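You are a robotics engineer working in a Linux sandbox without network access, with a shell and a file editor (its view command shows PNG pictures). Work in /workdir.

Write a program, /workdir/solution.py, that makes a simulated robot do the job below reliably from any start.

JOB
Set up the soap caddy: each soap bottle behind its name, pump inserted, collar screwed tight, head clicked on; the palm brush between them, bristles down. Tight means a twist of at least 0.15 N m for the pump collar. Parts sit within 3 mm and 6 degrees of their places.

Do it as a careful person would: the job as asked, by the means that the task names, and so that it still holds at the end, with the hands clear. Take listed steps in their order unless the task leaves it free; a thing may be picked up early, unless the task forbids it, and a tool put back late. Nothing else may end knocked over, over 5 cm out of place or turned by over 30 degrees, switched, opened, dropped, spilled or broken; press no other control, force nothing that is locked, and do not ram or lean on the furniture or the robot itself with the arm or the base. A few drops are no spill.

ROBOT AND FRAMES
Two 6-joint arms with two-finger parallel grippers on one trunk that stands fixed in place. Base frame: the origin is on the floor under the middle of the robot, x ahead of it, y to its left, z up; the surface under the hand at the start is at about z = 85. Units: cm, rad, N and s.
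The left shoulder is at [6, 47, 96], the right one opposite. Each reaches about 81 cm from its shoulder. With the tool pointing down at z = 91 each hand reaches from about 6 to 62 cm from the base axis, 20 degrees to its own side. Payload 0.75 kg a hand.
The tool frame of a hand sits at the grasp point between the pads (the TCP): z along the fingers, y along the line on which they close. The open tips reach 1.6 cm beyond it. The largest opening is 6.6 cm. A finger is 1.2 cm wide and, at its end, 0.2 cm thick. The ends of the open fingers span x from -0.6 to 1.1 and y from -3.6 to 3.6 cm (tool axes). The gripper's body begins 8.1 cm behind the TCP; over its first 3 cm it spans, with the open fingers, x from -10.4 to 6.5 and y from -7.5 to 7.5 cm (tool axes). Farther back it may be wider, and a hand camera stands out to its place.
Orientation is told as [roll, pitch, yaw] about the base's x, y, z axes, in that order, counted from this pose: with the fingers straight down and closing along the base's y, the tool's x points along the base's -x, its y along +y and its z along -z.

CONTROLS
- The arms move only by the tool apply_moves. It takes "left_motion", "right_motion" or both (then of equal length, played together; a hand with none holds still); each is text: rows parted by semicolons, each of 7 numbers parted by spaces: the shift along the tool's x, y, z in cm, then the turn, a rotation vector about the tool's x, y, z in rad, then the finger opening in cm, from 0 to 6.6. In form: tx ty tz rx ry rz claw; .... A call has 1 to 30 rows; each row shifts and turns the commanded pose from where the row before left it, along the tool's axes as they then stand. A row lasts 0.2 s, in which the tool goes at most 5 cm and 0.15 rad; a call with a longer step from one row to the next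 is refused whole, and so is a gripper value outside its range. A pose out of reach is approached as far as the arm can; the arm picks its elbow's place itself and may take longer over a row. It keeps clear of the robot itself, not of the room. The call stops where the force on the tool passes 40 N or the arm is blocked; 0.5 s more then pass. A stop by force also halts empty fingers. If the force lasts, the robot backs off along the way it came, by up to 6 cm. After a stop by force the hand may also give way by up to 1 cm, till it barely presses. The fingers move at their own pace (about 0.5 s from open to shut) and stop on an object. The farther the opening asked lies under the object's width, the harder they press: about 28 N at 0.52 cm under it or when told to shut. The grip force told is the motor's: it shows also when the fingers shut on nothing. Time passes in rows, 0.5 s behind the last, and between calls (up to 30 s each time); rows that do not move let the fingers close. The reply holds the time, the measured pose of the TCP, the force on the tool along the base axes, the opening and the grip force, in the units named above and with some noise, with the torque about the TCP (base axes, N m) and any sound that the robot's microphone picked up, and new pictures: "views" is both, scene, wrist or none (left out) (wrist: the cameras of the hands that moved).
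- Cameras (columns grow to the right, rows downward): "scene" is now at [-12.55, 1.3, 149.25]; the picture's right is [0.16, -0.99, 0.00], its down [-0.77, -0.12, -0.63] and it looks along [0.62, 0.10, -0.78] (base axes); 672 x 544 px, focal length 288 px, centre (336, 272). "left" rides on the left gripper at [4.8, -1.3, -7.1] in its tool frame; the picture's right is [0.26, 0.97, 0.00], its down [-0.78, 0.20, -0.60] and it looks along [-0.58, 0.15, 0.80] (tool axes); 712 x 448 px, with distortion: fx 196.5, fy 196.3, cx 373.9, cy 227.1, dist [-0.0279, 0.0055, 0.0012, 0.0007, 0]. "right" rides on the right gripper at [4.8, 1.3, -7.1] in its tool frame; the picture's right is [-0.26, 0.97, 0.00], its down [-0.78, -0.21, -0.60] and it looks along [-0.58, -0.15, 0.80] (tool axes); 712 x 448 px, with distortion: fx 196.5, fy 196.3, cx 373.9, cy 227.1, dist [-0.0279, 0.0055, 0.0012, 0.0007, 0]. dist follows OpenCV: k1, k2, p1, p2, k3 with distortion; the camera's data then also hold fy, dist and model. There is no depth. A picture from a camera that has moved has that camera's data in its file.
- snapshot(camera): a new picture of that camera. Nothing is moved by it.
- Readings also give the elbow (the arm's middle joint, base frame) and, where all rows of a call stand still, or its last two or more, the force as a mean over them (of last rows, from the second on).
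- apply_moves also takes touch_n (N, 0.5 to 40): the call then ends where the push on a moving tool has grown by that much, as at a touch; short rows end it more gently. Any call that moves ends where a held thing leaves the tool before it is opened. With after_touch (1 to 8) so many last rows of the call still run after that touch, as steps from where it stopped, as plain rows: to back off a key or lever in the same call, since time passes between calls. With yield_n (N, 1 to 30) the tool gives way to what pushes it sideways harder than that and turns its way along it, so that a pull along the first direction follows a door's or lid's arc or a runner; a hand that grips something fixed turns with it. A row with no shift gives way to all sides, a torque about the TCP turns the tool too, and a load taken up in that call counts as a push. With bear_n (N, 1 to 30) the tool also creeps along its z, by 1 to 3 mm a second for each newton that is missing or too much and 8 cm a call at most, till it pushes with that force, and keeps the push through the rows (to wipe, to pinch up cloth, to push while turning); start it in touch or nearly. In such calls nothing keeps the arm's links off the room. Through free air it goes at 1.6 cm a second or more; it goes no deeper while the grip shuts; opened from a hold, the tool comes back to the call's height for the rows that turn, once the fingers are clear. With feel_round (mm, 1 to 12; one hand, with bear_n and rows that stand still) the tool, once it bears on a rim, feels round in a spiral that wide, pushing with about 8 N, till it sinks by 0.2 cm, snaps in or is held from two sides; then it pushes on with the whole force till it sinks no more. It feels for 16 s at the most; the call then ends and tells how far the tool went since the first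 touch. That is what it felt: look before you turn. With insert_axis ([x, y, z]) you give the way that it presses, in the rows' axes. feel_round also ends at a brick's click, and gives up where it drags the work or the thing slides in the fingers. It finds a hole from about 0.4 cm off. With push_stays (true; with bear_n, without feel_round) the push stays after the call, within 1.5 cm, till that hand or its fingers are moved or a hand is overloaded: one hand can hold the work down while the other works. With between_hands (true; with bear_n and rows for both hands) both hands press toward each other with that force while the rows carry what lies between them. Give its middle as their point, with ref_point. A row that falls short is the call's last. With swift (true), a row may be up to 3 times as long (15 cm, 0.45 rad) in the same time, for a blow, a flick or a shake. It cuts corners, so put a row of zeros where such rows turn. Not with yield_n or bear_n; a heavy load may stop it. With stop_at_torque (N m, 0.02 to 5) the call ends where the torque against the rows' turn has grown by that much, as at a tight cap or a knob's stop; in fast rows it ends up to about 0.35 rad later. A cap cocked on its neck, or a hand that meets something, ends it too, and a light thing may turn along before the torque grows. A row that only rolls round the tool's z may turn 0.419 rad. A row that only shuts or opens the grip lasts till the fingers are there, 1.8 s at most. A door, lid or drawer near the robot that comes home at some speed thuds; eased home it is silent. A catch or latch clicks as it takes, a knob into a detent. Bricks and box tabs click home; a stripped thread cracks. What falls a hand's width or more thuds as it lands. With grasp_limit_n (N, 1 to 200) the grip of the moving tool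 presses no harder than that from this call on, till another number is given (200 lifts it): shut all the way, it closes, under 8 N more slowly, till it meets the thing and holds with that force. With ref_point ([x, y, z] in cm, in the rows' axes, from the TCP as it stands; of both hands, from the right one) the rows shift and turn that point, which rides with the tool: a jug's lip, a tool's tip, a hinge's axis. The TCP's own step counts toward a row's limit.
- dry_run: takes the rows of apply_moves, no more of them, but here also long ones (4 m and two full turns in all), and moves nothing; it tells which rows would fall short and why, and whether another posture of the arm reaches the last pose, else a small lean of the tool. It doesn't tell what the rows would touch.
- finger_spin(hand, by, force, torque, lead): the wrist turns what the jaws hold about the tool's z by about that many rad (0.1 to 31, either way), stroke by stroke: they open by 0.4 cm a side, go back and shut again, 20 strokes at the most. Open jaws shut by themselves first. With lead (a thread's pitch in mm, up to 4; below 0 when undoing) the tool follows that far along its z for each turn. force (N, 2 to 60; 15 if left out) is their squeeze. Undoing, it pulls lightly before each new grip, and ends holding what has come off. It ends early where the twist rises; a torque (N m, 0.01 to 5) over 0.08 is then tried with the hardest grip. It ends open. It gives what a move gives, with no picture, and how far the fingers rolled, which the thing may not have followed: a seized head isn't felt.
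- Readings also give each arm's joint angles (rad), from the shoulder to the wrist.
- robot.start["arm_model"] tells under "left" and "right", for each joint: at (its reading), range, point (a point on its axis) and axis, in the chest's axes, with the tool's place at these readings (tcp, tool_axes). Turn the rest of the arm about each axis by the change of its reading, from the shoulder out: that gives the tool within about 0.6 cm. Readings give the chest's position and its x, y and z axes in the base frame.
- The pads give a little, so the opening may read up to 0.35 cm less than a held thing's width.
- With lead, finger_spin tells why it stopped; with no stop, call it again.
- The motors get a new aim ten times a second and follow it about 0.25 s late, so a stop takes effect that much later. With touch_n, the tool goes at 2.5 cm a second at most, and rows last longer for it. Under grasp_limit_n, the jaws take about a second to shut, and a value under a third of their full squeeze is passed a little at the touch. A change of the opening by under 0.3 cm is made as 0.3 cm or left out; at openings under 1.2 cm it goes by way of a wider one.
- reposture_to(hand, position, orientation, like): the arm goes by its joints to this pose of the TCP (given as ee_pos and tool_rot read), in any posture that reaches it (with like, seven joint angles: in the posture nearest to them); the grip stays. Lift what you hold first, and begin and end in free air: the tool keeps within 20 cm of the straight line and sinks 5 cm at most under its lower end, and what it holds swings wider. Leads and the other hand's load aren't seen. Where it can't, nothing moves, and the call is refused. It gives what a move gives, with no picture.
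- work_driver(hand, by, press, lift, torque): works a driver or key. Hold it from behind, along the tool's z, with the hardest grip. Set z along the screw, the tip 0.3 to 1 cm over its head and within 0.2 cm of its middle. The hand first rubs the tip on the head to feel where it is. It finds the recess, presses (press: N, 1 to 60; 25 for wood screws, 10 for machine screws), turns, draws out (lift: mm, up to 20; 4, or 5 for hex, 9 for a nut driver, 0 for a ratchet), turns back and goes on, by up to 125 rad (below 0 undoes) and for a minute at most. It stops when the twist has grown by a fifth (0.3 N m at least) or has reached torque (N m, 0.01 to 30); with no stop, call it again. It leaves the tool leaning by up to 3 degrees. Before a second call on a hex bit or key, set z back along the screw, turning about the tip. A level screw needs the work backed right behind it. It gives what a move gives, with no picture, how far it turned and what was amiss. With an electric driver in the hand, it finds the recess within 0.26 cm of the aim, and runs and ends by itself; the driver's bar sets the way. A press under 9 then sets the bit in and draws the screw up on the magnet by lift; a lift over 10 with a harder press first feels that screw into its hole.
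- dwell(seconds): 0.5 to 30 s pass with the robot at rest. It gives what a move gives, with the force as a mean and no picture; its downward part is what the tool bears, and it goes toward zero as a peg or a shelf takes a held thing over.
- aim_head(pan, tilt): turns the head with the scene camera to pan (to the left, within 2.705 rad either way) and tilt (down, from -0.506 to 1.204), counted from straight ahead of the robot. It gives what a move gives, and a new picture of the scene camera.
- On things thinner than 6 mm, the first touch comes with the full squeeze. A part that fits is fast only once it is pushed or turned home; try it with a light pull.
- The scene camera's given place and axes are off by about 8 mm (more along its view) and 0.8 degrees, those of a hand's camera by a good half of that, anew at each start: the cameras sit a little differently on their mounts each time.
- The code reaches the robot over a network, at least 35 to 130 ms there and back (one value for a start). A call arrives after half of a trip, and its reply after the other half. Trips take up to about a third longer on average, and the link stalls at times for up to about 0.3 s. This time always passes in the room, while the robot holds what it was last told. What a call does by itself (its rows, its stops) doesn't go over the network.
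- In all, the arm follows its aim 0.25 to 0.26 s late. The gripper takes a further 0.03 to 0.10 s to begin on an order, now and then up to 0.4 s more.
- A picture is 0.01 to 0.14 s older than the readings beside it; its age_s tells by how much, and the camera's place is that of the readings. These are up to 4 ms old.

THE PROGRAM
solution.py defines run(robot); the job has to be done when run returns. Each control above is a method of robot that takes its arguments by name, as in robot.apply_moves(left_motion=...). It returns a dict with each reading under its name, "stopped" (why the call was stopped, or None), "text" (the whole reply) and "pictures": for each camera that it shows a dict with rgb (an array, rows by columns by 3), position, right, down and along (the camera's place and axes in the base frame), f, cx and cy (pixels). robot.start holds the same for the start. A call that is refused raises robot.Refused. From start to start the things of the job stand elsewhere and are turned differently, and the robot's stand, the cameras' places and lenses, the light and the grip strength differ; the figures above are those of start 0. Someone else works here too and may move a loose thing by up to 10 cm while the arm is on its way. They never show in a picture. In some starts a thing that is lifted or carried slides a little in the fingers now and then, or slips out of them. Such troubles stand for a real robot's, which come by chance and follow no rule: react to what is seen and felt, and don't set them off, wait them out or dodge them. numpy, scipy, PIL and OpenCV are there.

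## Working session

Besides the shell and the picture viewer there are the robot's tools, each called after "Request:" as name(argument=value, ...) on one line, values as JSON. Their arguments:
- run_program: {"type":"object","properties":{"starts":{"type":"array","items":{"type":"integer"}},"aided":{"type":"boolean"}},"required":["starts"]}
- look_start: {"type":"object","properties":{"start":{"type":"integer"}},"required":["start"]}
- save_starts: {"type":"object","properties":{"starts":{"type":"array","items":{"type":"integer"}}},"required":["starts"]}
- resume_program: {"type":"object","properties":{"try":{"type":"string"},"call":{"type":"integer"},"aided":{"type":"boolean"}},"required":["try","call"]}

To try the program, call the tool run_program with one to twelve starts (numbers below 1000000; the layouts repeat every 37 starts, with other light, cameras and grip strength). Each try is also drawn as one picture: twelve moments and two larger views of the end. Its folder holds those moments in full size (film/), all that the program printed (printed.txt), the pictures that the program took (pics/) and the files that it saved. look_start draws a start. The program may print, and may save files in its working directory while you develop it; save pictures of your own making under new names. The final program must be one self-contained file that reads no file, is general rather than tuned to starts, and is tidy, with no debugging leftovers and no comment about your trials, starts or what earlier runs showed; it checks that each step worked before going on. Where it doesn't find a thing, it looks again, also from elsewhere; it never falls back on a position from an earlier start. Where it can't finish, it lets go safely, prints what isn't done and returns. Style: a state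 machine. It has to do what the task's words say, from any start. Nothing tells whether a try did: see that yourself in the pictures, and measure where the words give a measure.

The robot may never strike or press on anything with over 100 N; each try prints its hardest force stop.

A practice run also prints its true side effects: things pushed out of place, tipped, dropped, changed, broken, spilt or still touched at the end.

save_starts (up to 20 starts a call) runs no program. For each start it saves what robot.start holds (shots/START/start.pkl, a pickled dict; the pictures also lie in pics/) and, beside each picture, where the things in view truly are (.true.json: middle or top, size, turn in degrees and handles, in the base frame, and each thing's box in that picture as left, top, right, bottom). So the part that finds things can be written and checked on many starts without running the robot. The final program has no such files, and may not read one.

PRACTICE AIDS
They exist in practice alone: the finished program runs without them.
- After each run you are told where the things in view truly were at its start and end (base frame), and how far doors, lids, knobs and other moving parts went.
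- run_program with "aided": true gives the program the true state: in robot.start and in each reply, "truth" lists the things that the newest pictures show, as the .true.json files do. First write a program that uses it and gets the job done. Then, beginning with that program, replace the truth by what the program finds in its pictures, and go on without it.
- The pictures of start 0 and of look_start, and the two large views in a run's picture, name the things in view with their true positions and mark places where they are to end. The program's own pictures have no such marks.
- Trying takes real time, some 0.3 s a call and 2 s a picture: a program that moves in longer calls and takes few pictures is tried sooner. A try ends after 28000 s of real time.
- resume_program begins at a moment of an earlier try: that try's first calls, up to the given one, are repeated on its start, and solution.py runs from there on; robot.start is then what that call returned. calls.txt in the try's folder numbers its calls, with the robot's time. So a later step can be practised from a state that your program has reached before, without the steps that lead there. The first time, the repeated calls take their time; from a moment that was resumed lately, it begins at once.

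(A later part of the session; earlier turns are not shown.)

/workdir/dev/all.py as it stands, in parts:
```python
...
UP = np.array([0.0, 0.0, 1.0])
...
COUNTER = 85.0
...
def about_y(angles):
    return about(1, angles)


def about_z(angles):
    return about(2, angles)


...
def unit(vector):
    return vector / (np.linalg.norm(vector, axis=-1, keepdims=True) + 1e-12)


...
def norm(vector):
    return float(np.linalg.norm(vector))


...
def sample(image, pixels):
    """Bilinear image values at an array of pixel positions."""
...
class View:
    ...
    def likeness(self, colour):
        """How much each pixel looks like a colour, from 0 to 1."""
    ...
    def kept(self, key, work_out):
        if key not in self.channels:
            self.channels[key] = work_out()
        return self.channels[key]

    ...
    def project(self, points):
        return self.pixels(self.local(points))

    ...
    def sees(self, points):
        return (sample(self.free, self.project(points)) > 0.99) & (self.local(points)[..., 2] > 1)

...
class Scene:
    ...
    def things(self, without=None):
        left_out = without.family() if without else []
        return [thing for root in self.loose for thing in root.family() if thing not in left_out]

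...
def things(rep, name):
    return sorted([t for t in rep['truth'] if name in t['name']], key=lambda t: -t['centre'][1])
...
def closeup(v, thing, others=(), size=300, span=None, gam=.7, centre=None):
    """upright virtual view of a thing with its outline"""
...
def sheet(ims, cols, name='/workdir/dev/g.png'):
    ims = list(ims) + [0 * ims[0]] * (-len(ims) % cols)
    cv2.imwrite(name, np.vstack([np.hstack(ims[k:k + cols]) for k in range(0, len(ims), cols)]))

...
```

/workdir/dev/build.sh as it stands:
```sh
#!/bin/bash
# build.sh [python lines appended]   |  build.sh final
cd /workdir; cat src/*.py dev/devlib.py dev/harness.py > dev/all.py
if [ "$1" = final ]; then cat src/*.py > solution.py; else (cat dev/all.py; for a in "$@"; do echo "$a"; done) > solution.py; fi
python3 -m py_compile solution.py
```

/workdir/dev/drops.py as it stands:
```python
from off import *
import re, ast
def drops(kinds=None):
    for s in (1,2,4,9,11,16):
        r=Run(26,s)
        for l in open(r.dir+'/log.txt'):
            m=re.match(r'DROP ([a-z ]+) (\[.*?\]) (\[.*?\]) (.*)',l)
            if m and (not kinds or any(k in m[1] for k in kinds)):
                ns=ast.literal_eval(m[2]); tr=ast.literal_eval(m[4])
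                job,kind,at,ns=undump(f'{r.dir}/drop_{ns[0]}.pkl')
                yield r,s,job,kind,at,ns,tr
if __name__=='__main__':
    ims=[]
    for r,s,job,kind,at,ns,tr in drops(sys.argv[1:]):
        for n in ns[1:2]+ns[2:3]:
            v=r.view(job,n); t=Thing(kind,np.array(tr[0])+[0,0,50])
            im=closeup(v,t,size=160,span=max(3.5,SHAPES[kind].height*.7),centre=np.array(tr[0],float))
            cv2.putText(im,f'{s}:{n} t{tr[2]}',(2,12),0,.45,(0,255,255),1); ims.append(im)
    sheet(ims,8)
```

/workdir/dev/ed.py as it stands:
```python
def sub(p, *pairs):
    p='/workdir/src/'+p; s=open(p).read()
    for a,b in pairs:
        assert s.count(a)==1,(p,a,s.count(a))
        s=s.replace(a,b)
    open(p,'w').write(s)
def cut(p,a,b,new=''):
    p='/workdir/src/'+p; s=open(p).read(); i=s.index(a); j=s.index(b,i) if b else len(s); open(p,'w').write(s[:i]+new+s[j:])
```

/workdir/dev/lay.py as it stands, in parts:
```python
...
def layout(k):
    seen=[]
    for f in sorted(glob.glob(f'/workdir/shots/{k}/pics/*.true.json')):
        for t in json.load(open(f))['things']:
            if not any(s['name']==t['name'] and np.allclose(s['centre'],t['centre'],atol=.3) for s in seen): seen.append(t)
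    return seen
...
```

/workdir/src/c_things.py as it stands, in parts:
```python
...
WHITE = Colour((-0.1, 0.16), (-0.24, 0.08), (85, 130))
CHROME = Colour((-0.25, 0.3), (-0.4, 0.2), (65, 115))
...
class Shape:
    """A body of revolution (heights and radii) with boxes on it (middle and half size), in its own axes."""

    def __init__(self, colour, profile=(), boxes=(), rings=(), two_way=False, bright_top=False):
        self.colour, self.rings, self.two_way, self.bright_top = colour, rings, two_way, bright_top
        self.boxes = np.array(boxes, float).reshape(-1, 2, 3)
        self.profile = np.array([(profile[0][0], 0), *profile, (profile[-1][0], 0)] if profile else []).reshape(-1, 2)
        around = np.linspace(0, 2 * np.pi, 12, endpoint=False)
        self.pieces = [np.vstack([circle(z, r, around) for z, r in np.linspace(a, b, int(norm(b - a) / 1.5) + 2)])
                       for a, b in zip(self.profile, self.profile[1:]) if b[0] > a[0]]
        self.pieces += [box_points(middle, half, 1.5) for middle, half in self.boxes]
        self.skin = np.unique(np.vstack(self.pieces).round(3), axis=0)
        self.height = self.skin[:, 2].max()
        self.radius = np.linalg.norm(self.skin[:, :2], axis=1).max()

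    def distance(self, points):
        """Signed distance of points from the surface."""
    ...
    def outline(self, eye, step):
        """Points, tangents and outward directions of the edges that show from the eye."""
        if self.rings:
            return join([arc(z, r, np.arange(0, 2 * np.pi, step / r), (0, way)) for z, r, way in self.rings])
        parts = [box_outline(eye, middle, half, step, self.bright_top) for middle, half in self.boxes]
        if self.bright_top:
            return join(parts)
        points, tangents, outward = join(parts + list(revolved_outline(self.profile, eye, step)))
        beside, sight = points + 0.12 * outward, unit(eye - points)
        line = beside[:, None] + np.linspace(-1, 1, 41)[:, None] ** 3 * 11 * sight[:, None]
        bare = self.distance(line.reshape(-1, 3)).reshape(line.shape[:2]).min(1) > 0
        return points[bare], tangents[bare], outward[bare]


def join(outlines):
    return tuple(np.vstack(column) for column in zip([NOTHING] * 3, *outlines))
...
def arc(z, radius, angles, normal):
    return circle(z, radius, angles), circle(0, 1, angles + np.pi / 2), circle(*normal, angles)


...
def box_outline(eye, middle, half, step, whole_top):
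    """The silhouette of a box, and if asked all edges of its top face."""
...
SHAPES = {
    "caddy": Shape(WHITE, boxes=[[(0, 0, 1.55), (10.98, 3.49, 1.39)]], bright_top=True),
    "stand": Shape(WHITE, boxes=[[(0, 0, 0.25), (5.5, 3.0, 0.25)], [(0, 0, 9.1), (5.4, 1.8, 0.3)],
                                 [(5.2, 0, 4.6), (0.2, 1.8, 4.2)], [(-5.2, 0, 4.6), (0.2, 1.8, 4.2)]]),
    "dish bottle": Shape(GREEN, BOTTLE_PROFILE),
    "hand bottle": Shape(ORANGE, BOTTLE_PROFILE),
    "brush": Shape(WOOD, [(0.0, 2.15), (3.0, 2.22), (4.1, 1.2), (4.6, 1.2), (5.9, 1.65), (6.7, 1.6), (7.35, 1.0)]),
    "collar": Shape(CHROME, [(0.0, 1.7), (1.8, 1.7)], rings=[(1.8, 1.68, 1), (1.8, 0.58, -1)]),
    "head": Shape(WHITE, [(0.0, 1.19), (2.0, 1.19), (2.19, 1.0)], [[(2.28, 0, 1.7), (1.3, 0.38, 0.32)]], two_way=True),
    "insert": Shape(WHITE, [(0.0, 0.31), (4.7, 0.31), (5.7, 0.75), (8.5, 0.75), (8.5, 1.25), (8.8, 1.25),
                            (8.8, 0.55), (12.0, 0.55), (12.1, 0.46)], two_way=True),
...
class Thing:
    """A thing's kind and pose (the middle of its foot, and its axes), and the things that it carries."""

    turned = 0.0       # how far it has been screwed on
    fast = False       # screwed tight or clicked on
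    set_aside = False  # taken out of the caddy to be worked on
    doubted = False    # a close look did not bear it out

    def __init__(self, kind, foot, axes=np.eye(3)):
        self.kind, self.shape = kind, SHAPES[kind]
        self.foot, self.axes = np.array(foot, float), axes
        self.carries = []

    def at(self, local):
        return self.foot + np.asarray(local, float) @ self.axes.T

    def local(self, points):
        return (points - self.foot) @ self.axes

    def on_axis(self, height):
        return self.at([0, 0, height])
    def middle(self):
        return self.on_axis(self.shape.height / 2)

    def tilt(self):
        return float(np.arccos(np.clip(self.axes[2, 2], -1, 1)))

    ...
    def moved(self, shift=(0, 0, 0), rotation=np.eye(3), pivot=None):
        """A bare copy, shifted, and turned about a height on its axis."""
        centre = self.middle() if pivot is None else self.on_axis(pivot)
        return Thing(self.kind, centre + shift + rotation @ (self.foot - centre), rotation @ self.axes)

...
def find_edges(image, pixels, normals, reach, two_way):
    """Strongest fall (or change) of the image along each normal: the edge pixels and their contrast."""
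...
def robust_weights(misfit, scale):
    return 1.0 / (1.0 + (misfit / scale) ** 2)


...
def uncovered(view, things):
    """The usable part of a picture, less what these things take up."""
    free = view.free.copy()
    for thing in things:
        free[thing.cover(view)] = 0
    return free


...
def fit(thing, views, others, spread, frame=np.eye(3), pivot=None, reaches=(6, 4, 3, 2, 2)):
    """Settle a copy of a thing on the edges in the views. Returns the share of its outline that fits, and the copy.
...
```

View /workdir/dev/g.png

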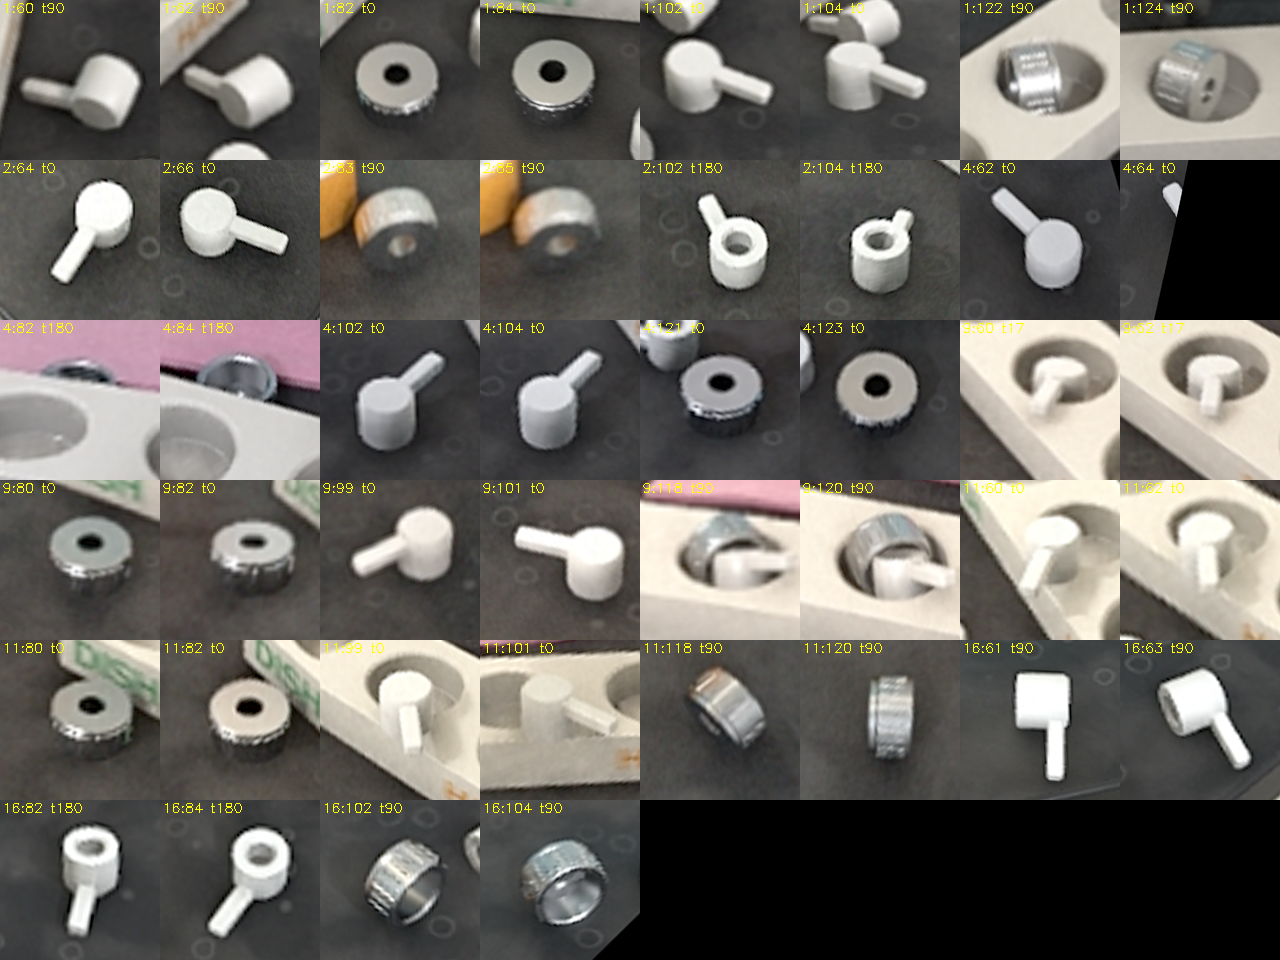

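```bash
cd /workdir/dev && python3 drops.py insert bottle brush
```

```text
(no output)
```

View /workdir/dev/g.png

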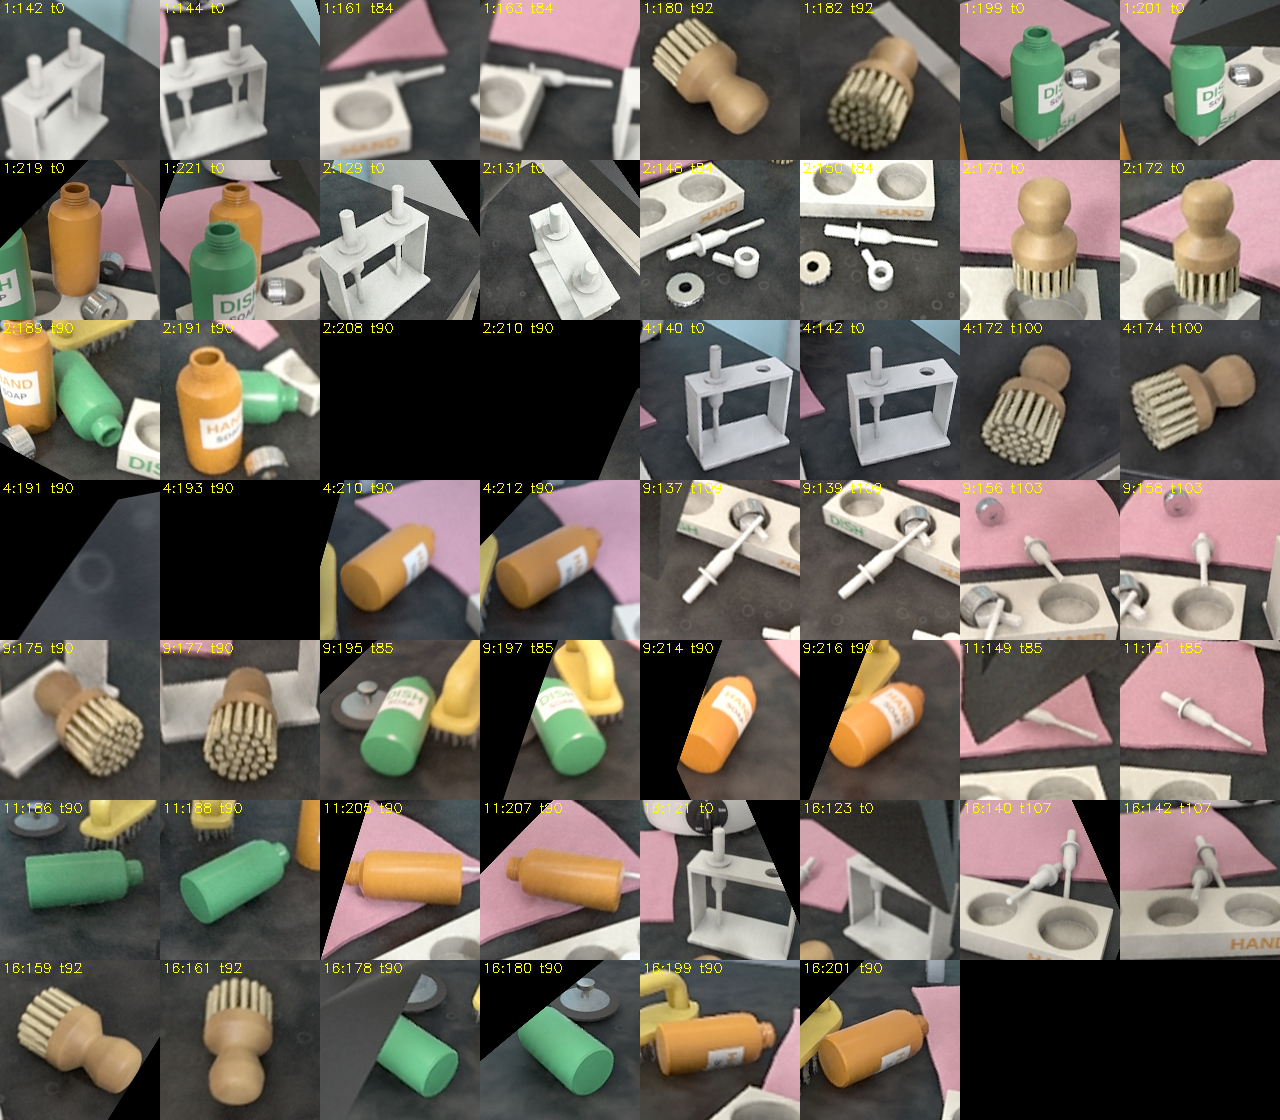

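```bash
cd /workdir/dev && cat lay.py | head -20; python3 - <<'E'
from lay import layout
import numpy as np, collections
D=collections.defaultdict(list)
for k in range(37):
    for t in layout(k): D[t['name']].append(t)
for n,ts in D.items():
    c=np.array([t['centre'] for t in ts]); print(n,len(ts),'min',c.min(0),'max',c.max(0),'size',ts[0].get('size'),ts[0].get('foot_top_z'),'yaw',min(t.get('yaw') or 0 for t in ts),max(t.get('yaw') or 0 for t in ts))
import pickle
st=pickle.load(open('../shots/0/start.pkl','rb')); print(st['arm_model']['left']['range'])
E
```

```text
import json,glob,numpy as np
def layout(k):
    seen=[]
    for f in sorted(glob.glob(f'/workdir/shots/{k}/pics/*.true.json')):
        for t in json.load(open(f))['things']:
            if not any(s['name']==t['name'] and np.allclose(s['centre'],t['centre'],atol=.3) for s in seen): seen.append(t)
    return seen
if __name__=='__main__':
    ext={}
    for k in range(37):
        T=layout(k); sb=[t for t in T if 'scrub' in t['name']]; out=f'{k} n={len(T)} '
        for t in T: ext.setdefault(t['name'],[]).append(t['centre'])
        if sb:
            s=sb[0]; c,a=np.array(s['centre'][:2]),np.radians(s['yaw']); R=np.array([[np.cos(a),-np.sin(a)],[np.sin(a),np.cos(a)]])
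            ds=[(np.linalg.norm(np.maximum(np.abs((np.array(t['centre'][:2])-c)@R)-np.array(s['size'][:2])/2,0)),t['name']) for t in T if t is not s and 'cloth' not in t['name']]
            d=min(ds)
            if d[0]<9: print(out,s['centre'][:2],s['yaw'],'%.1f %s'%d)
        if k in (5,7,25): print(k,[(t['centre'],t['yaw']) for t in T if 'caddy' in t['name']])
    for n,v in ext.items(): print(n,len(v),np.min(v,0),np.max(v,0))
soap caddy 37 min [42.5 -4.2 86.5] max [57.7 17.4 86.5] size [22.0, 7.0, 3.0] [85.0, 88.0] yaw -105.0 95.0
dish soap bottle 37 min [31.9 18.  90.8] max [52.2 54.2 90.8] size [5.2, 5.2, 11.6] [85.0, 96.6] yaw -163.0 136.0
pump insert 74 min [ 33.5 -32.   91.9] max [56.9 -2.2 91.9] size [2.5, 2.5, 12.1] [85.9, 98.0] yaw -115.0 -57.0
hand soap bottle 37 min [32.  12.8 90.8] max [55.1 37.6 90.8] size [5.2, 5.2, 11.6] [85.0, 96.6] yaw -152.0 165.0
palm brush 37 min [ 31.7 -37.7  88.7] max [73.5 -1.6 88.7] size [4.4, 4.4, 7.4] [85.0, 92.4] yaw -177.0 178.0
pump collar 74 min [31.2 -1.5 85.9] max [51.4 30.1 85.9] size [3.4, 3.4, 1.8] [85.0, 86.8] yaw -175.0 179.0
pump head 74 min [ 30.8 -19.7  86.1] max [50.8 15.  86.1] size [2.4, 4.8, 2.2] [85.0, 87.2] yaw -178.0 164.0
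pump stand 34 min [ 34.  -29.4  89.7] max [55.7 -5.  89.7] size [11.0, 6.0, 9.4] [85.0, 94.4] yaw -115.0 -57.0
scrubbing brush 30 min [60.7 18.1 89.2] max [65.7 38.1 89.2] size [16.3, 6.3, 8.4] [85.0, 93.4] yaw -20.0 -20.0
dish cloth 14 min [66.2 -8.2 85.3] max [71.2 11.8 85.3] size None None yaw 0 0
sink stopper 11 min [59.  30.  86.9] max [64.  50.  86.9] size [8.6, 8.6, 3.8] [85.0, 88.8] yaw -90.0 -90.0
rice cooker heat dial 4 min [ 73.3 -26.   90.2] max [ 78.3 -21.   90.2] size None None yaw 0 0
rice cooker lid 1 min [ 86.3 -26.  106.5] max [ 86.3 -26.  106.5] size [24.0, 23.6, 6.3] [103.3, 109.6] yaw -90.0 -90.0
[[-3.05433, 3.05433], [-1.81514, 1.22173], [0.0, 0.0], [0.03491, 3.10669], [-3.05433, 3.05433], [-1.8326, 2.19911], [-3.05433, 3.05433]]
```

View /workdir/start0/pics/000_scene.png

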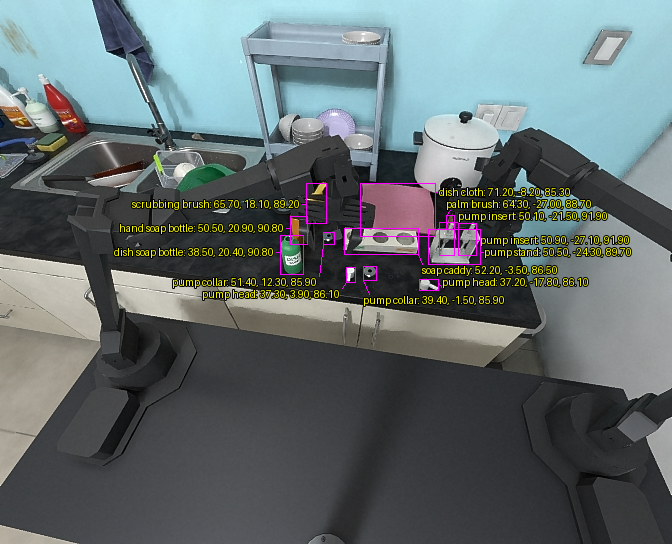

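```bash
cd /workdir && cp -r src src_bak_026 && python3 - <<'E'
import sys; sys.path.insert(0,'dev')
from ed import *
sub('c_things.py',
('''    """A body of revolution (heights and radii) with boxes on it (middle and half size), in its own axes."""

    def __init__(self, colour, profile=(), boxes=(), rings=(), two_way=False, bright_top=False):
        self.colour, self.rings, self.two_way, self.bright_top = colour, rings, two_way, bright_top
''','''    """A body of revolution (heights and radii) with boxes on it (middle and half size), in its own axes.

    rings: edges on its end faces (height, radius, and whether the face lies inside or outside).
    two_way: it may be darker or brighter than what is behind it. bright_top: only its top stands out."""

    def __init__(self, colour, profile=(), boxes=(), rings=(), two_way=False, bright_top=False):
        self.colour, self.rings, self.two_way, self.bright_top = colour, rings, two_way, bright_top
'''),
('''        if self.rings:
            return join([arc(z, r, np.arange(0, 2 * np.pi, step / r), (0, way)) for z, r, way in self.rings])
        parts = [box_outline(eye, middle, half, step, self.bright_top) for middle, half in self.boxes]
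        if self.bright_top:
            return join(parts)
''','''        rings = [arc(z, r, np.arange(0, 2 * np.pi, step / r), (0, way)) for z, r, way in self.rings
                 if self.bright_top or unit(eye - z * UP)[2] * (z - self.height / 2) > 0.25]
        parts = [box_outline(eye, middle, half, step, self.bright_top) for middle, half in self.boxes]
        if self.bright_top:
            return join(parts + rings)
'''),
('''        return points[bare], tangents[bare], outward[bare]


def join''','''        return join([(points[bare], tangents[bare], outward[bare])] + rings)


def join'''),
('''rings=[(1.8, 1.68, 1), (1.8, 0.58, -1)]),
    "head": Shape(WHITE, [(0.0, 1.19), (2.0, 1.19), (2.19, 1.0)], [[(2.28, 0, 1.7), (1.3, 0.38, 0.32)]], two_way=True),
''','''rings=[(1.8, 1.68, 1), (1.8, 0.58, -1)], bright_top=True),
    "fallen collar": Shape(CHROME, [(0.0, 1.7), (1.8, 1.7)], two_way=True,
                           rings=[(1.8, 1.68, 1), (1.8, 0.58, -1), (0.0, 1.68, 1), (0.0, 1.42, -1)]),
    "head": Shape(WHITE, [(0.0, 1.19), (2.0, 1.19), (2.19, 1.0)], [[(2.28, 0, 1.7), (1.3, 0.38, 0.32)]],
                  rings=[(0.0, 0.63, -1)], two_way=True),
'''),
('''    doubted = False    # a close look did not bear it out

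    def __init__(self, kind, foot, axes=np.eye(3)):
        self.kind, self.shape = kind, SHAPES[kind]
        self.foot, self.axes = np.array(foot, float), axes
        self.carries = []
''','''
    def __init__(self, kind, foot, axes=np.eye(3), fallen=False):
        self.kind, self.foot, self.axes, self.fallen = kind, np.array(foot, float), axes, fallen
        self.carries = []

    def entry_in(self, table):
        return table.get("fallen " * self.fallen + self.kind, table.get(self.kind))

    @property
    def shape(self):
        return self.entry_in(SHAPES)
'''),
("rotation @ (self.foot - centre), rotation @ self.axes)","rotation @ (self.foot - centre), rotation @ self.axes, self.fallen)"),
)
E
cat > dev/v1.py <<'E'
from drops import *
Thing.fallen=False; Thing.doubted=False
RESTING = {"dish bottle": [(0, 0), (90, 0)], "hand bottle": [(0, 0), (90, 0)], "brush": [(0, 0), (95, 0)],
           "insert": [(84, 0), (105, 0), (66, 0)], "collar": [(0, 0), (90, 0), (180, 0)],
           "head": [(0, 0), (90, 77), (90, -77), (180, 0)]}
def rest_poses(kind, spot):
    for tip, roll in RESTING[kind]:
        yaws = range(0, 360, 12) if tip % 180 or kind == "head" else [0]
        poses = [Thing(kind, spot, about_z(np.radians(yaw)) @ about_y(np.radians(tip)) @ about_z(np.radians(roll)), True) for yaw in yaws]
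        yield [p.moved(np.r_[(spot - p.middle())[:2], spot[2] - p.at(p.shape.skin)[:, 2].min()]) for p in poses]
def grain_of(view, blur):
    def work():
        soft = cv2.GaussianBlur(view.colour, (0, 0), 0.7)
        x, y = cv2.Sobel(soft, -1, 1, 0) * .35, cv2.Sobel(soft, -1, 0, 1) * .35
        g = np.dstack([(x * x - y * y).mean(-1), (2 * x * y).mean(-1)]) / ((x * x + y * y).mean(-1) + 15 ** 2)[..., None]
        return cv2.GaussianBlur(g, (0, 0), blur)
    return view.kept(('grain', blur), work)
def doubled(n): return np.c_[n[:, 0] ** 2 - n[:, 1] ** 2, 2 * n[:, 0] * n[:, 1]]
def scan(view, free, trials, extent):
    shape, distance = trials[0].shape, norm(trials[0].middle() - view.position)
    pixel = distance / view.focal[0]; step = 0.4
    shifts = np.array(list(product(*(step * np.arange(-(size // step), size // step + 1) for size in extent), [0])))
    grain, body = grain_of(view, 1.2) * free[..., None], view.likeness(shape.colour) * free
    found = []
    for trial in trials:
        points, _, outward = trial.outline(view)
        core = (points - 0.3 * outward)[::max(1, len(points) // 14)]
        fill = sample(body, view.project(core + shifts[:, None])).mean(1)
        hopeful, fill = shifts[fill > 0.2], fill[fill > 0.2]
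        tiles = np.round(hopeful / (distance / 3)) @ [1000, 1, 0]
        for tile in np.unique(tiles):
            group = hopeful[tiles == tile]
            outline = trial.moved(group.mean(0)).outline(view, step=max(3 * pixel, shape.radius / 6))
            if len(outline[0]) < 6: continue
            pixels = view.project(outline[0] + (group - group.mean(0))[:, None])
            falls = (sample(grain, pixels) * doubled(view.outline(*outline)[1])).sum(-1)
            scores = 0.8 * falls.mean(1) + 0.2 * fill[tiles == tile]
            found += [(scores[k], trial, group[k]) for k in np.argsort(-scores)[:25]]
    best = []
    for score, trial, shift in sorted(found, key=lambda entry: -entry[0])[:1500]:
        if len(best) < 6 and all(norm(trial.middle() + shift - other.middle()) > 3.0 for _, other in best):
            best.append((float(score), trial.moved(shift)))
    return best
def support(thing, views, others, fine=True):
    tot = cnt = full = fills = 0
    for view in views:
        whole = thing.outline(view, step=.15); outline = thing.outline(view, others, step=.15)
        seen = view.sees(outline[0]) if len(outline[0]) else []
        full += len(whole[0])
        if np.sum(seen) < 5: continue
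        outline = [p[seen] for p in outline]
        pixels, normals = view.outline(*outline)
        ev = (sample(grain_of(view, .3), pixels) * doubled(normals)).sum(-1)
        if fine:
            edges, strength = find_edges(view.colour, pixels, normals, 3, True)
            ev = ev * robust_weights(np.linalg.norm(edges - pixels, axis=1), 1.3)
        tot += ev.sum(); cnt += len(ev); fills += sample(view.likeness(thing.shape.colour), view.project(outline[0] - .3 * outline[2])).sum()
    return tot / max(cnt, 1), fills / max(cnt, 1), cnt / full, (tot - 0.25 * cnt) * .15 / len(views)
def one(a):
    k=a
    r,s,job,kind,at,ns,tr=next(x for i,x in enumerate(drops(sys.argv[1:])) if i==k)
    t0=time.time(); views=[r.view(job,n) for n in ns[1:]]; others=job.scene.things(); spot=np.r_[at[:2],COUNTER]; G=[]
    for v in views:
        free=uncovered(v,[t for t in others if t.kind!='caddy'])
        for lift in (0,3) if kind in('head','collar') else (0,):
            for trials in rest_poses(kind,spot+lift*UP): G+=[g for _,g in scan(v,free,trials,(14,14))[:3]]
    G=sorted(G,key=lambda g:-support(g,views,others,False)[3])[:12]
    F=[fit(g,views,others,(.6,.6,.4,.08,.08,.15))[1] for g in G]
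    F=sorted([(support(f,views,others),f) for f in F],key=lambda e:-e[0][3])
    out=f'{s}:{ns[0]} {kind} true {tr} {time.time()-t0:.0f}s'; shown=[]
    for sc,f in F:
        if len(shown)<3 and all(norm(f.middle()-o.middle())>1.5 or f.axes[:,2]@o.axes[:,2]<.8 for o in shown):
            shown.append(f); out+=f'\n     {np.round(sc,2)} d={(f.middle()-tr[0]).round(1)} t{np.degrees(f.tilt()):.0f} low {f.at(f.shape.skin)[:,2].min()-85:.1f}'
    ims=[closeup(v,F[0][1],others,160,span=max(3.5,SHAPES[kind].height*.7)) if F else np.zeros((160,160,3),np.uint8) for v in views]
    for im in ims: cv2.putText(im,f'{s}:{ns[0]} t{tr[2]}',(2,12),0,.45,(0,255,255),1)
    return out,ims
if __name__=='__main__':
    from multiprocessing import Pool
    cv2.setNumThreads(1)
    res=Pool(2).map(one,range(len(list(drops(sys.argv[1:])))),1)
    print('\n'.join(o for o,_ in res)); sheet([i for _,ims in res for i in ims],8)
E
bash dev/build.sh && cd dev && OMP_NUM_THREADS=1 timeout 570 python3 v1.py collar
```

```text
1:80 collar true ([34.9, 12.5, 85.9], 97.0, 0) 5s
     [0.35 0.95 1.   3.41] d=[  6.9 -10.7   3.9] t96 low 3.1
     [0.35 0.89 0.83 2.74] d=[ 6.7 -3.9  2.6] t166 low 2.3
     [0.32 0.82 0.88 1.84] d=[5.8 3.1 3. ] t12 low 2.7
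1:120 collar true ([43.6, 8.1, 87.5], -117.0, 90) 5s
     [0.34 0.94 1.   3.13] d=[-1.8 -6.4  2.3] t97 low 3.0
     [0.33 0.95 1.   2.61] d=[-2.4 -6.   1.7] t168 low 3.0
     [0.32 0.86 0.88 1.73] d=[-1.9 -6.3  1.4] t9 low 2.8
2:81 collar true ([37.5, 16.0, 86.7], -115.0, 90) 5s
     [0.4  0.58 1.   5.19] d=[ 1.3 -0.8 -0.6] t166 low -0.2
     [0.38 0.62 1.   3.88] d=[ 1.1 -0.6 -0.7] t6 low -0.0
     [0.34 1.   0.92 2.86] d=[  4.5 -10.8   2.1] t171 low 2.6
4:80 collar true ([51.7, -5.3, 85.9], -2.0, 180) 5s
     [0.57 1.   0.22 2.33] d=[-1.8 10.8  0.8] t90 low -0.0
     [0.63 1.   0.14 1.76] d=[-2.6  2.3  0.7] t91 low -0.2
     [0.38 0.89 0.31 1.33] d=[-3.8 10.9  1. ] t91 low 0.2
4:119 collar true ([36.7, 1.8, 85.9], -76.0, 0) 5s
     [ 0.72  0.81  1.   13.52] d=[ 0.2  0.2 -0.1] t2 low -0.2
     [ 0.56  0.67  1.   10.71] d=[ 0.2  0.2 -0. ] t171 low -0.3
     [0.42 0.6  1.   5.93] d=[0.1 0.4 1. ] t102 low 0.0
9:78 collar true ([40.8, 1.3, 85.9], -101.0, 0) 5s
     [0.39 0.96 0.92 4.42] d=[ 6.6 -6.4  2.7] t173 low 2.5
     [0.38 0.98 0.95 4.26] d=[5.9 0.2 3. ] t168 low 2.7
     [0.38 0.9  0.85 3.13] d=[ 7.  -6.1  2.6] t5 low 2.5
9:116 collar true ([49.8, -3.1, 87.5], -52.0, 90) 5s
     [0.34 0.96 0.88 2.78] d=[-2.6  6.5  2. ] t86 low 2.7
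     [0.54 1.   0.23 2.3 ] d=[ 1.5  9.  -0.7] t89 low 0.1
     [0.76 1.   0.11 1.99] d=[  3.8 -10.2  -1.8] t178 low -0.3
11:78 collar true ([38.3, 5.5, 85.9], -120.0, 0) 5s
     [ 0.63  0.79  1.   10.97] d=[ 0.2 -0.5  0.2] t1 low 0.1
     [0.49 0.71 1.   8.01] d=[-0.  -0.7  0.4] t174 low 0.3
     [0.44 0.82 1.   6.42] d=[0.6 0.  1.1] t94 low 0.2
11:116 collar true ([34.9, 16.2, 86.7], 23.0, 90) 4s
     [ 0.73  0.84  1.   13.9 ] d=[  3.7 -11.1  -1. ] t3 low -0.3
     [ 0.63  0.78  1.   12.99] d=[  3.7 -11.1  -0.6] t166 low -0.2
     [0.46 0.96 0.54 3.8 ] d=[  8.7 -16.5   2.8] t89 low 2.8
16:100 collar true ([37.4, 7.6, 86.7], 80.0, 90) 5s
     [0.39 0.42 1.   4.68] d=[-0.4  0.   0.1] t91 low 0.1
     [0.56 1.   0.24 2.55] d=[ 12.3 -12.7   0.2] t89 low 0.2
     [0.31 0.96 1.   1.99] d=[ 6.9 -9.7  2.1] t175 low 2.8
```

```bash
cd /workdir/dev && sed -i "s/free=uncovered(v,\[t for t in others if t.kind!='caddy'\])/free=uncovered(v,others)/; s/for lift in (0,3) if kind in('head','collar') else (0,):/for lift in (0,):/" v1.py && OMP_NUM_THREADS=1 timeout 570 python3 v1.py collar head
```

```text
1:58 head true ([36.7, 2.6, 85.9], 168.0, 90) 6s
     [0.82 0.7  1.   9.25] d=[-1.2  0.7  0.4] t91 low 0.0
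     [0.46 0.69 1.   4.3 ] d=[-1.3  0.7  0.2] t178 low 0.0
     [0.43 0.62 1.   3.55] d=[-1.2  0.6  0.3] t93 low -0.2
1:80 collar true ([34.9, 12.5, 85.9], 97.0, 0) 2s
     [0.32 0.54 1.   2.51] d=[ 1.1 -9.5  0.4] t99 low -0.5
     [0.29 0.58 1.   1.02] d=[ 1.  -9.4  0.5] t94 low -0.3
     [0.26 0.48 1.   0.26] d=[17.9 -3.3  0.2] t170 low -0.1
1:100 head true ([32.2, 7.2, 86.1], -96.0, 0) 5s
     [0.78 0.81 1.   8.3 ] d=[ 1.2  0.2 -0. ] t2 low -0.0
     [0.68 0.71 1.   7.04] d=[ 3.4 -4.   0.1] t91 low -0.1
     [0.44 0.73 1.   3.99] d=[ 1.2  0.2 -0.1] t178 low -0.2
1:120 collar true ([43.6, 8.1, 87.5], -117.0, 90) 2s
     [0.3  0.54 1.   1.87] d=[-7.6 -5.2 -1.2] t98 low -0.5
     [ 0.25  0.7   1.   -0.1 ] d=[-11.   -0.6  -0.8] t92 low -0.1
     [ 0.22  0.6   1.   -0.79] d=[-10.5  -1.2  -1.8] t4 low -0.3
2:62 head true ([31.1, -13.9, 86.1], -78.0, 0) 5s
     [0.37 0.99 1.   1.92] d=[-5.9  3.3  0.1] t88 low 0.0
     [0.36 0.85 1.   1.83] d=[-5.9  0.7  0.2] t86 low 0.1
     [0.34 0.78 1.   1.54] d=[-6.1 13.4  0.1] t91 low -0.0
2:81 collar true ([37.5, 16.0, 86.7], -115.0, 90) 2s
     [0.4  0.58 1.   5.19] d=[ 1.3 -0.8 -0.6] t166 low -0.2
     [0.34 0.58 0.96 2.91] d=[ 2.4 -1.4  0.1] t82 low -0.0
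     [0.31 0.59 1.   1.75] d=[ 0.8 -0.5 -0.6] t5 low 0.1
2:100 head true ([35.6, -9.3, 86.1], -52.0, 180) 4s
     [ 0.82  0.92  1.   10.52] d=[-0.6 -0.9  0. ] t179 low -0.0
     [0.6  0.66 1.   5.72] d=[-0.6 -0.9  0.2] t1 low 0.2
     [0.41 0.81 1.   2.83] d=[-0.7 -1.1  0.2] t89 low 0.2
4:60 head true ([33.9, -14.2, 86.1], 110.0, 0) 3s
     [0.79 0.79 0.6  6.45] d=[ 2.4 20.7 -0.1] t179 low -0.1
     [0.65 0.7  0.66 4.21] d=[ 2.5 20.7 -0. ] t1 low -0.0
     [0.67 0.91 0.6  4.18] d=[ 2.2 20.8  0.1] t90 low 0.0
4:80 collar true ([51.7, -5.3, 85.9], -2.0, 180) 2s
     [0.32 0.49 1.   2.55] d=[-15.4  12.2  -0.1] t172 low -0.3
     [0.38 0.52 0.46 1.96] d=[ 0.1  0.2 -0.1] t178 low -0.2
     [0.37 0.39 0.45 1.57] d=[ 0.1  0.2 -0.2] t2 low -0.3
4:100 head true ([36.8, -10.9, 86.1], 114.0, 0) 5s
     [0.77 0.77 1.   8.66] d=[-0.8 -0.4  0. ] t1 low -0.0
     [0.58 0.79 1.   6.3 ] d=[-0.9 -0.5 -0. ] t176 low -0.1
     [0.44 0.76 1.   3.01] d=[-0.9 -0.6  0.1] t89 low 0.0
4:119 collar true ([36.7, 1.8, 85.9], -76.0, 0) 2s
     [ 0.72  0.81  1.   13.52] d=[ 0.2  0.2 -0.1] t2 low -0.2
     [ 0.56  0.67  1.   10.71] d=[ 0.2  0.2 -0. ] t171 low -0.3
     [0.42 0.6  1.   5.93] d=[0.1 0.4 1. ] t102 low 0.0
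9:58 head true ([47.8, -4.6, 87.5], -48.0, 17) 2s
9:78 collar true ([40.8, 1.3, 85.9], -101.0, 0) 2s
     [0.33 0.26 0.58 0.65] d=[ 12.9 -17.2   1.1] t92 low 0.2
     [ 0.18  0.25  1.   -2.37] d=[19.5 -1.8  0.7] t93 low -0.2
     [ 0.15  0.26  0.82 -2.74] d=[17.  -0.3 -0.4] t172 low -0.6
9:97 head true ([38.2, -12.2, 86.1], -165.0, 0) 5s
     [ 0.87  0.97  1.   10.07] d=[ 0.6 -1.4  0.1] t0 low 0.1
     [0.51 0.92 1.   5.25] d=[ 0.6 -1.4 -0.1] t178 low -0.2
     [0.46 0.84 1.   4.27] d=[ 0.5 -1.4  0.2] t88 low 0.1
9:116 collar true ([49.8, -3.1, 87.5], -52.0, 90) 2s
     [0.28 0.42 0.89 0.39] d=[-12.7  -8.3  -1.3] t89 low -0.5
     [ 0.22  0.74  0.72 -0.26] d=[-11.3 -10.6  -1.2] t87 low -0.4
     [ 0.23  0.67  0.69 -0.43] d=[-11.  -11.   -1.6] t2 low -0.0
11:58 head true ([40.8, -3.9, 89.1], -44.0, 0) 2s
11:78 collar true ([38.3, 5.5, 85.9], -120.0, 0) 2s
     [ 0.63  0.79  1.   10.97] d=[ 0.2 -0.5  0.2] t1 low 0.1
     [0.49 0.71 1.   8.01] d=[-0.  -0.7  0.4] t174 low 0.3
     [0.42 0.8  1.   5.9 ] d=[ 0.6 -0.1  1.1] t95 low 0.2
11:97 head true ([40.8, -3.9, 89.1], -44.0, 0) 5s
     [0.74 0.98 1.   9.94] d=[-7.9 -2.4 -2.9] t92 low -0.0
     [0.57 0.66 1.   5.27] d=[-8.  -2.5 -2.9] t90 low 0.0
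     [0.43 0.82 1.   3.01] d=[-7.8 -2.3 -3.1] t3 low -0.2
11:116 collar true ([34.9, 16.2, 86.7], 23.0, 90) 2s
     [ 0.73  0.84  1.   13.9 ] d=[  3.7 -11.1  -1. ] t3 low -0.3
     [ 0.62  0.77  1.   12.76] d=[  3.7 -11.1  -0.6] t167 low -0.2
     [0.42 0.77 1.   5.86] d=[  3.7 -11.1   0.1] t96 low 0.0
16:59 head true ([34.2, 3.3, 85.9], -15.0, 90) 5s
     [0.76 0.91 1.   9.5 ] d=[ 0.8 -0.3  0.3] t88 low 0.0
     [0.46 0.81 1.   3.11] d=[ 0.5 -0.3  0.3] t3 low 0.0
     [0.36 0.8  1.   2.35] d=[ 0.8 -0.3  0.2] t179 low 0.0
16:80 head true ([37.9, -3.6, 86.1], 17.0, 180) 4s
     [ 0.83  0.98  1.   11.97] d=[ 0.1 -1.2 -0.1] t179 low -0.1
     [0.76 0.91 1.   9.68] d=[-3.   6.6  0.2] t92 low 0.1
     [0.76 0.97 1.   7.76] d=[ 0.1 -1.3  0. ] t2 low -0.0
16:100 collar true ([37.4, 7.6, 86.7], 80.0, 90) 2s
     [0.39 0.42 1.   4.68] d=[-0.4  0.   0.1] t91 low 0.1
     [0.42 0.61 0.74 4.26] d=[  0.4 -12.8  -0.7] t174 low -0.1
     [0.42 0.72 0.73 3.67] d=[  0.4 -12.8  -0.7] t5 low -0.1
```

View /workdir/dev/g.png

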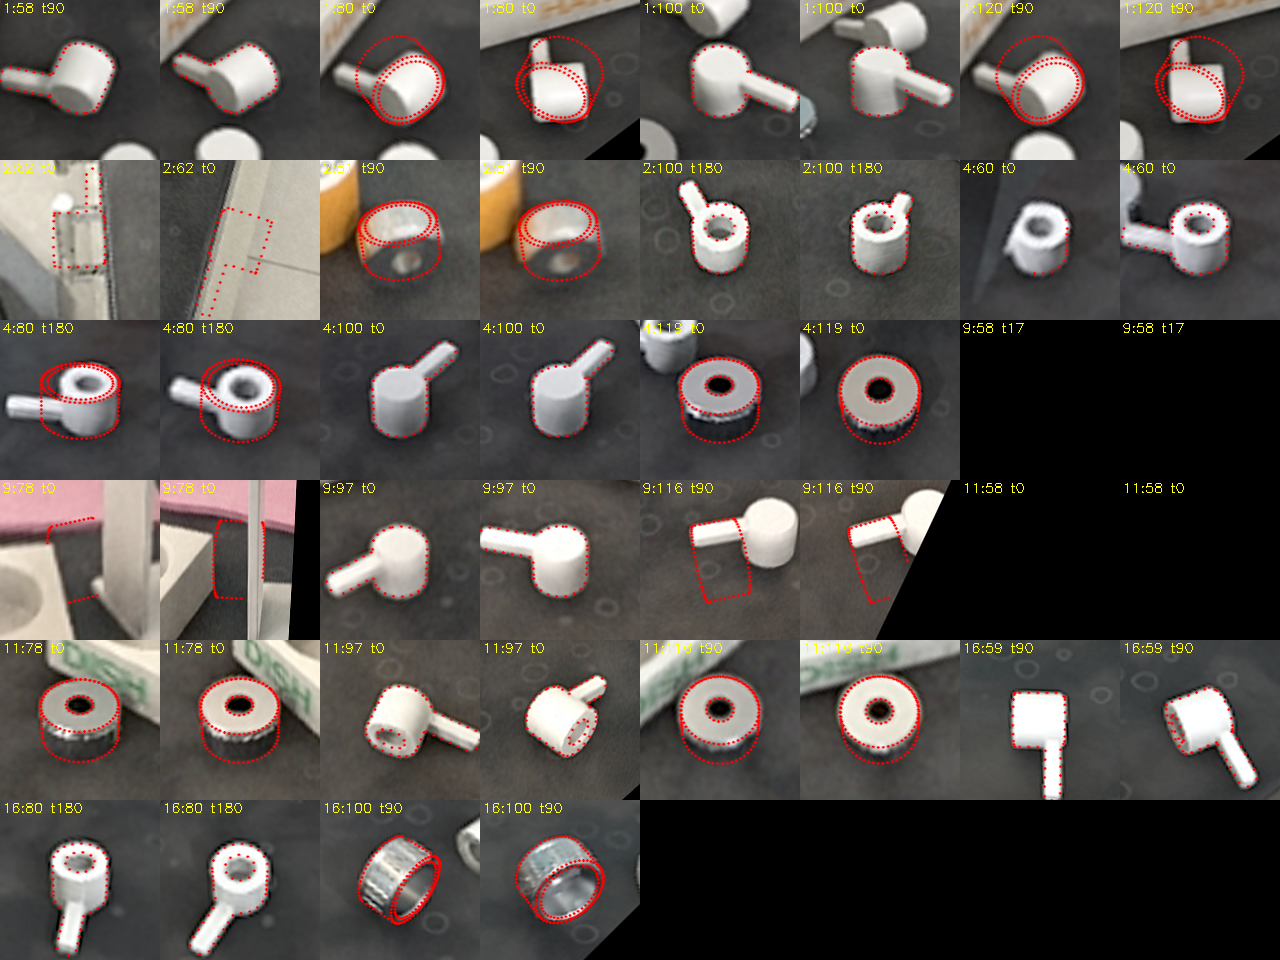

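```bash
cd /workdir/dev && cat > v2.py <<'E'
from v1 import *
ims=[]
for r,s,job,kind,at,ns,tr in drops(['collar']):
    if (s,ns[0]) in((2,81),(11,116),(16,100),(1,120)):
        views=[r.view(job,n) for n in ns[1:]]; others=job.scene.things(); c=np.array(tr[0],float)
        P=list(rest_poses(kind,np.r_[c[:2],c[2]-1.7]))[1]
        F=[fit(g,views,others,(.4,.4,.2,.05,.05,.15))[1] for g in P]
        F=sorted([(support(f,views,others),f) for f in F],key=lambda e:-e[0][3]); print(s,ns,tr,[norm(v.position-c) for v in views])
        for sc,f in F[:5]: print('   ',np.round(sc,2),(f.middle()-c).round(2),f.axes[:,2].round(2))
        for v in views:
            ims+=[closeup(v,F[0][1].moved([0,0,50]),size=300,span=3,centre=c),closeup(v,F[0][1],others,300,span=3,centre=c)]
sheet(ims,4)
E
python3 v2.py
```

```text
1 [120, 122, 124] ([43.6, 8.1, 87.5], -117.0, 90) [39.136459081172454, 36.465250601489956]
    [0.31 0.98 0.41 0.5 ] [ 0.04  0.32 -0.03] [-0.46 -0.89  0.01]
    [0.3  0.98 0.42 0.46] [ 0.06  0.31 -0.05] [ 0.45  0.89 -0.01]
    [0.3  0.98 0.38 0.37] [ 0.11  0.19 -0.11] [-0.49 -0.87  0.02]
    [0.27 0.98 0.41 0.16] [ 0.02  0.24 -0.01] [-0.56 -0.83  0.02]
    [0.27 0.9  0.35 0.16] [-0.17  0.17 -0.03] [-0.8   0.6  -0.03]
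2 [81, 83, 85] ([37.5, 16.0, 86.7], -115.0, 90) [29.123929377530413, 35.21342665150867]
    [0.38 0.22 1.   3.61] [ 0.37 -0.14  0.18] [-0.9   0.44 -0.02]
    [0.37 0.22 1.   3.59] [ 0.37 -0.14  0.18] [-0.9   0.43 -0.02]
    [0.37 0.22 1.   3.52] [ 0.36 -0.13  0.18] [-0.89  0.45 -0.02]
    [0.37 0.22 1.   3.43] [ 0.35 -0.13  0.18] [-0.91  0.42 -0.02]
    [0.29 0.29 1.   1.21] [ 0.45 -0.17  0.18] [ 0.89 -0.45  0.01]
11 [116, 118, 120] ([34.9, 16.2, 86.7], 23.0, 90) [33.70665738572423, 34.814005755631975]
    [0.48 0.58 1.   3.29] [ 0.31 -0.4   0.03] [-0.36  0.93 -0.03]
    [0.48 0.58 1.   3.28] [ 0.31 -0.4   0.02] [ 0.37 -0.93  0.03]
    [0.47 0.58 1.   3.19] [ 0.3  -0.39  0.02] [-0.39  0.92 -0.02]
    [0.47 0.58 1.   3.16] [ 0.29 -0.38  0.03] [ 0.39 -0.92  0.01]
    [0.46 0.57 1.   2.99] [ 0.28 -0.38  0.05] [ 0.41 -0.91  0.02]
16 [100, 102, 104] ([37.4, 7.6, 86.7], 80.0, 90) [33.55095068229289, 36.941524438447836]
    [0.38 0.45 1.   4.39] [-0.37  0.03  0.1 ] [ 1.   -0.02 -0.02]
    [0.37 0.42 1.   4.01] [-0.31 -0.01  0.02] [ 0.99 -0.1  -0.01]
    [0.36 0.4  1.   3.83] [-0.3  -0.01  0.  ] [ 0.98 -0.18 -0.  ]
    [0.37 0.55 1.   3.52] [-0.29 -0.04  0.04] [-1.   -0.04  0.03]
    [0.34 0.39 1.   3.1 ] [-0.33 -0.02  0.03] [ 0.97 -0.26  0.01]
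```

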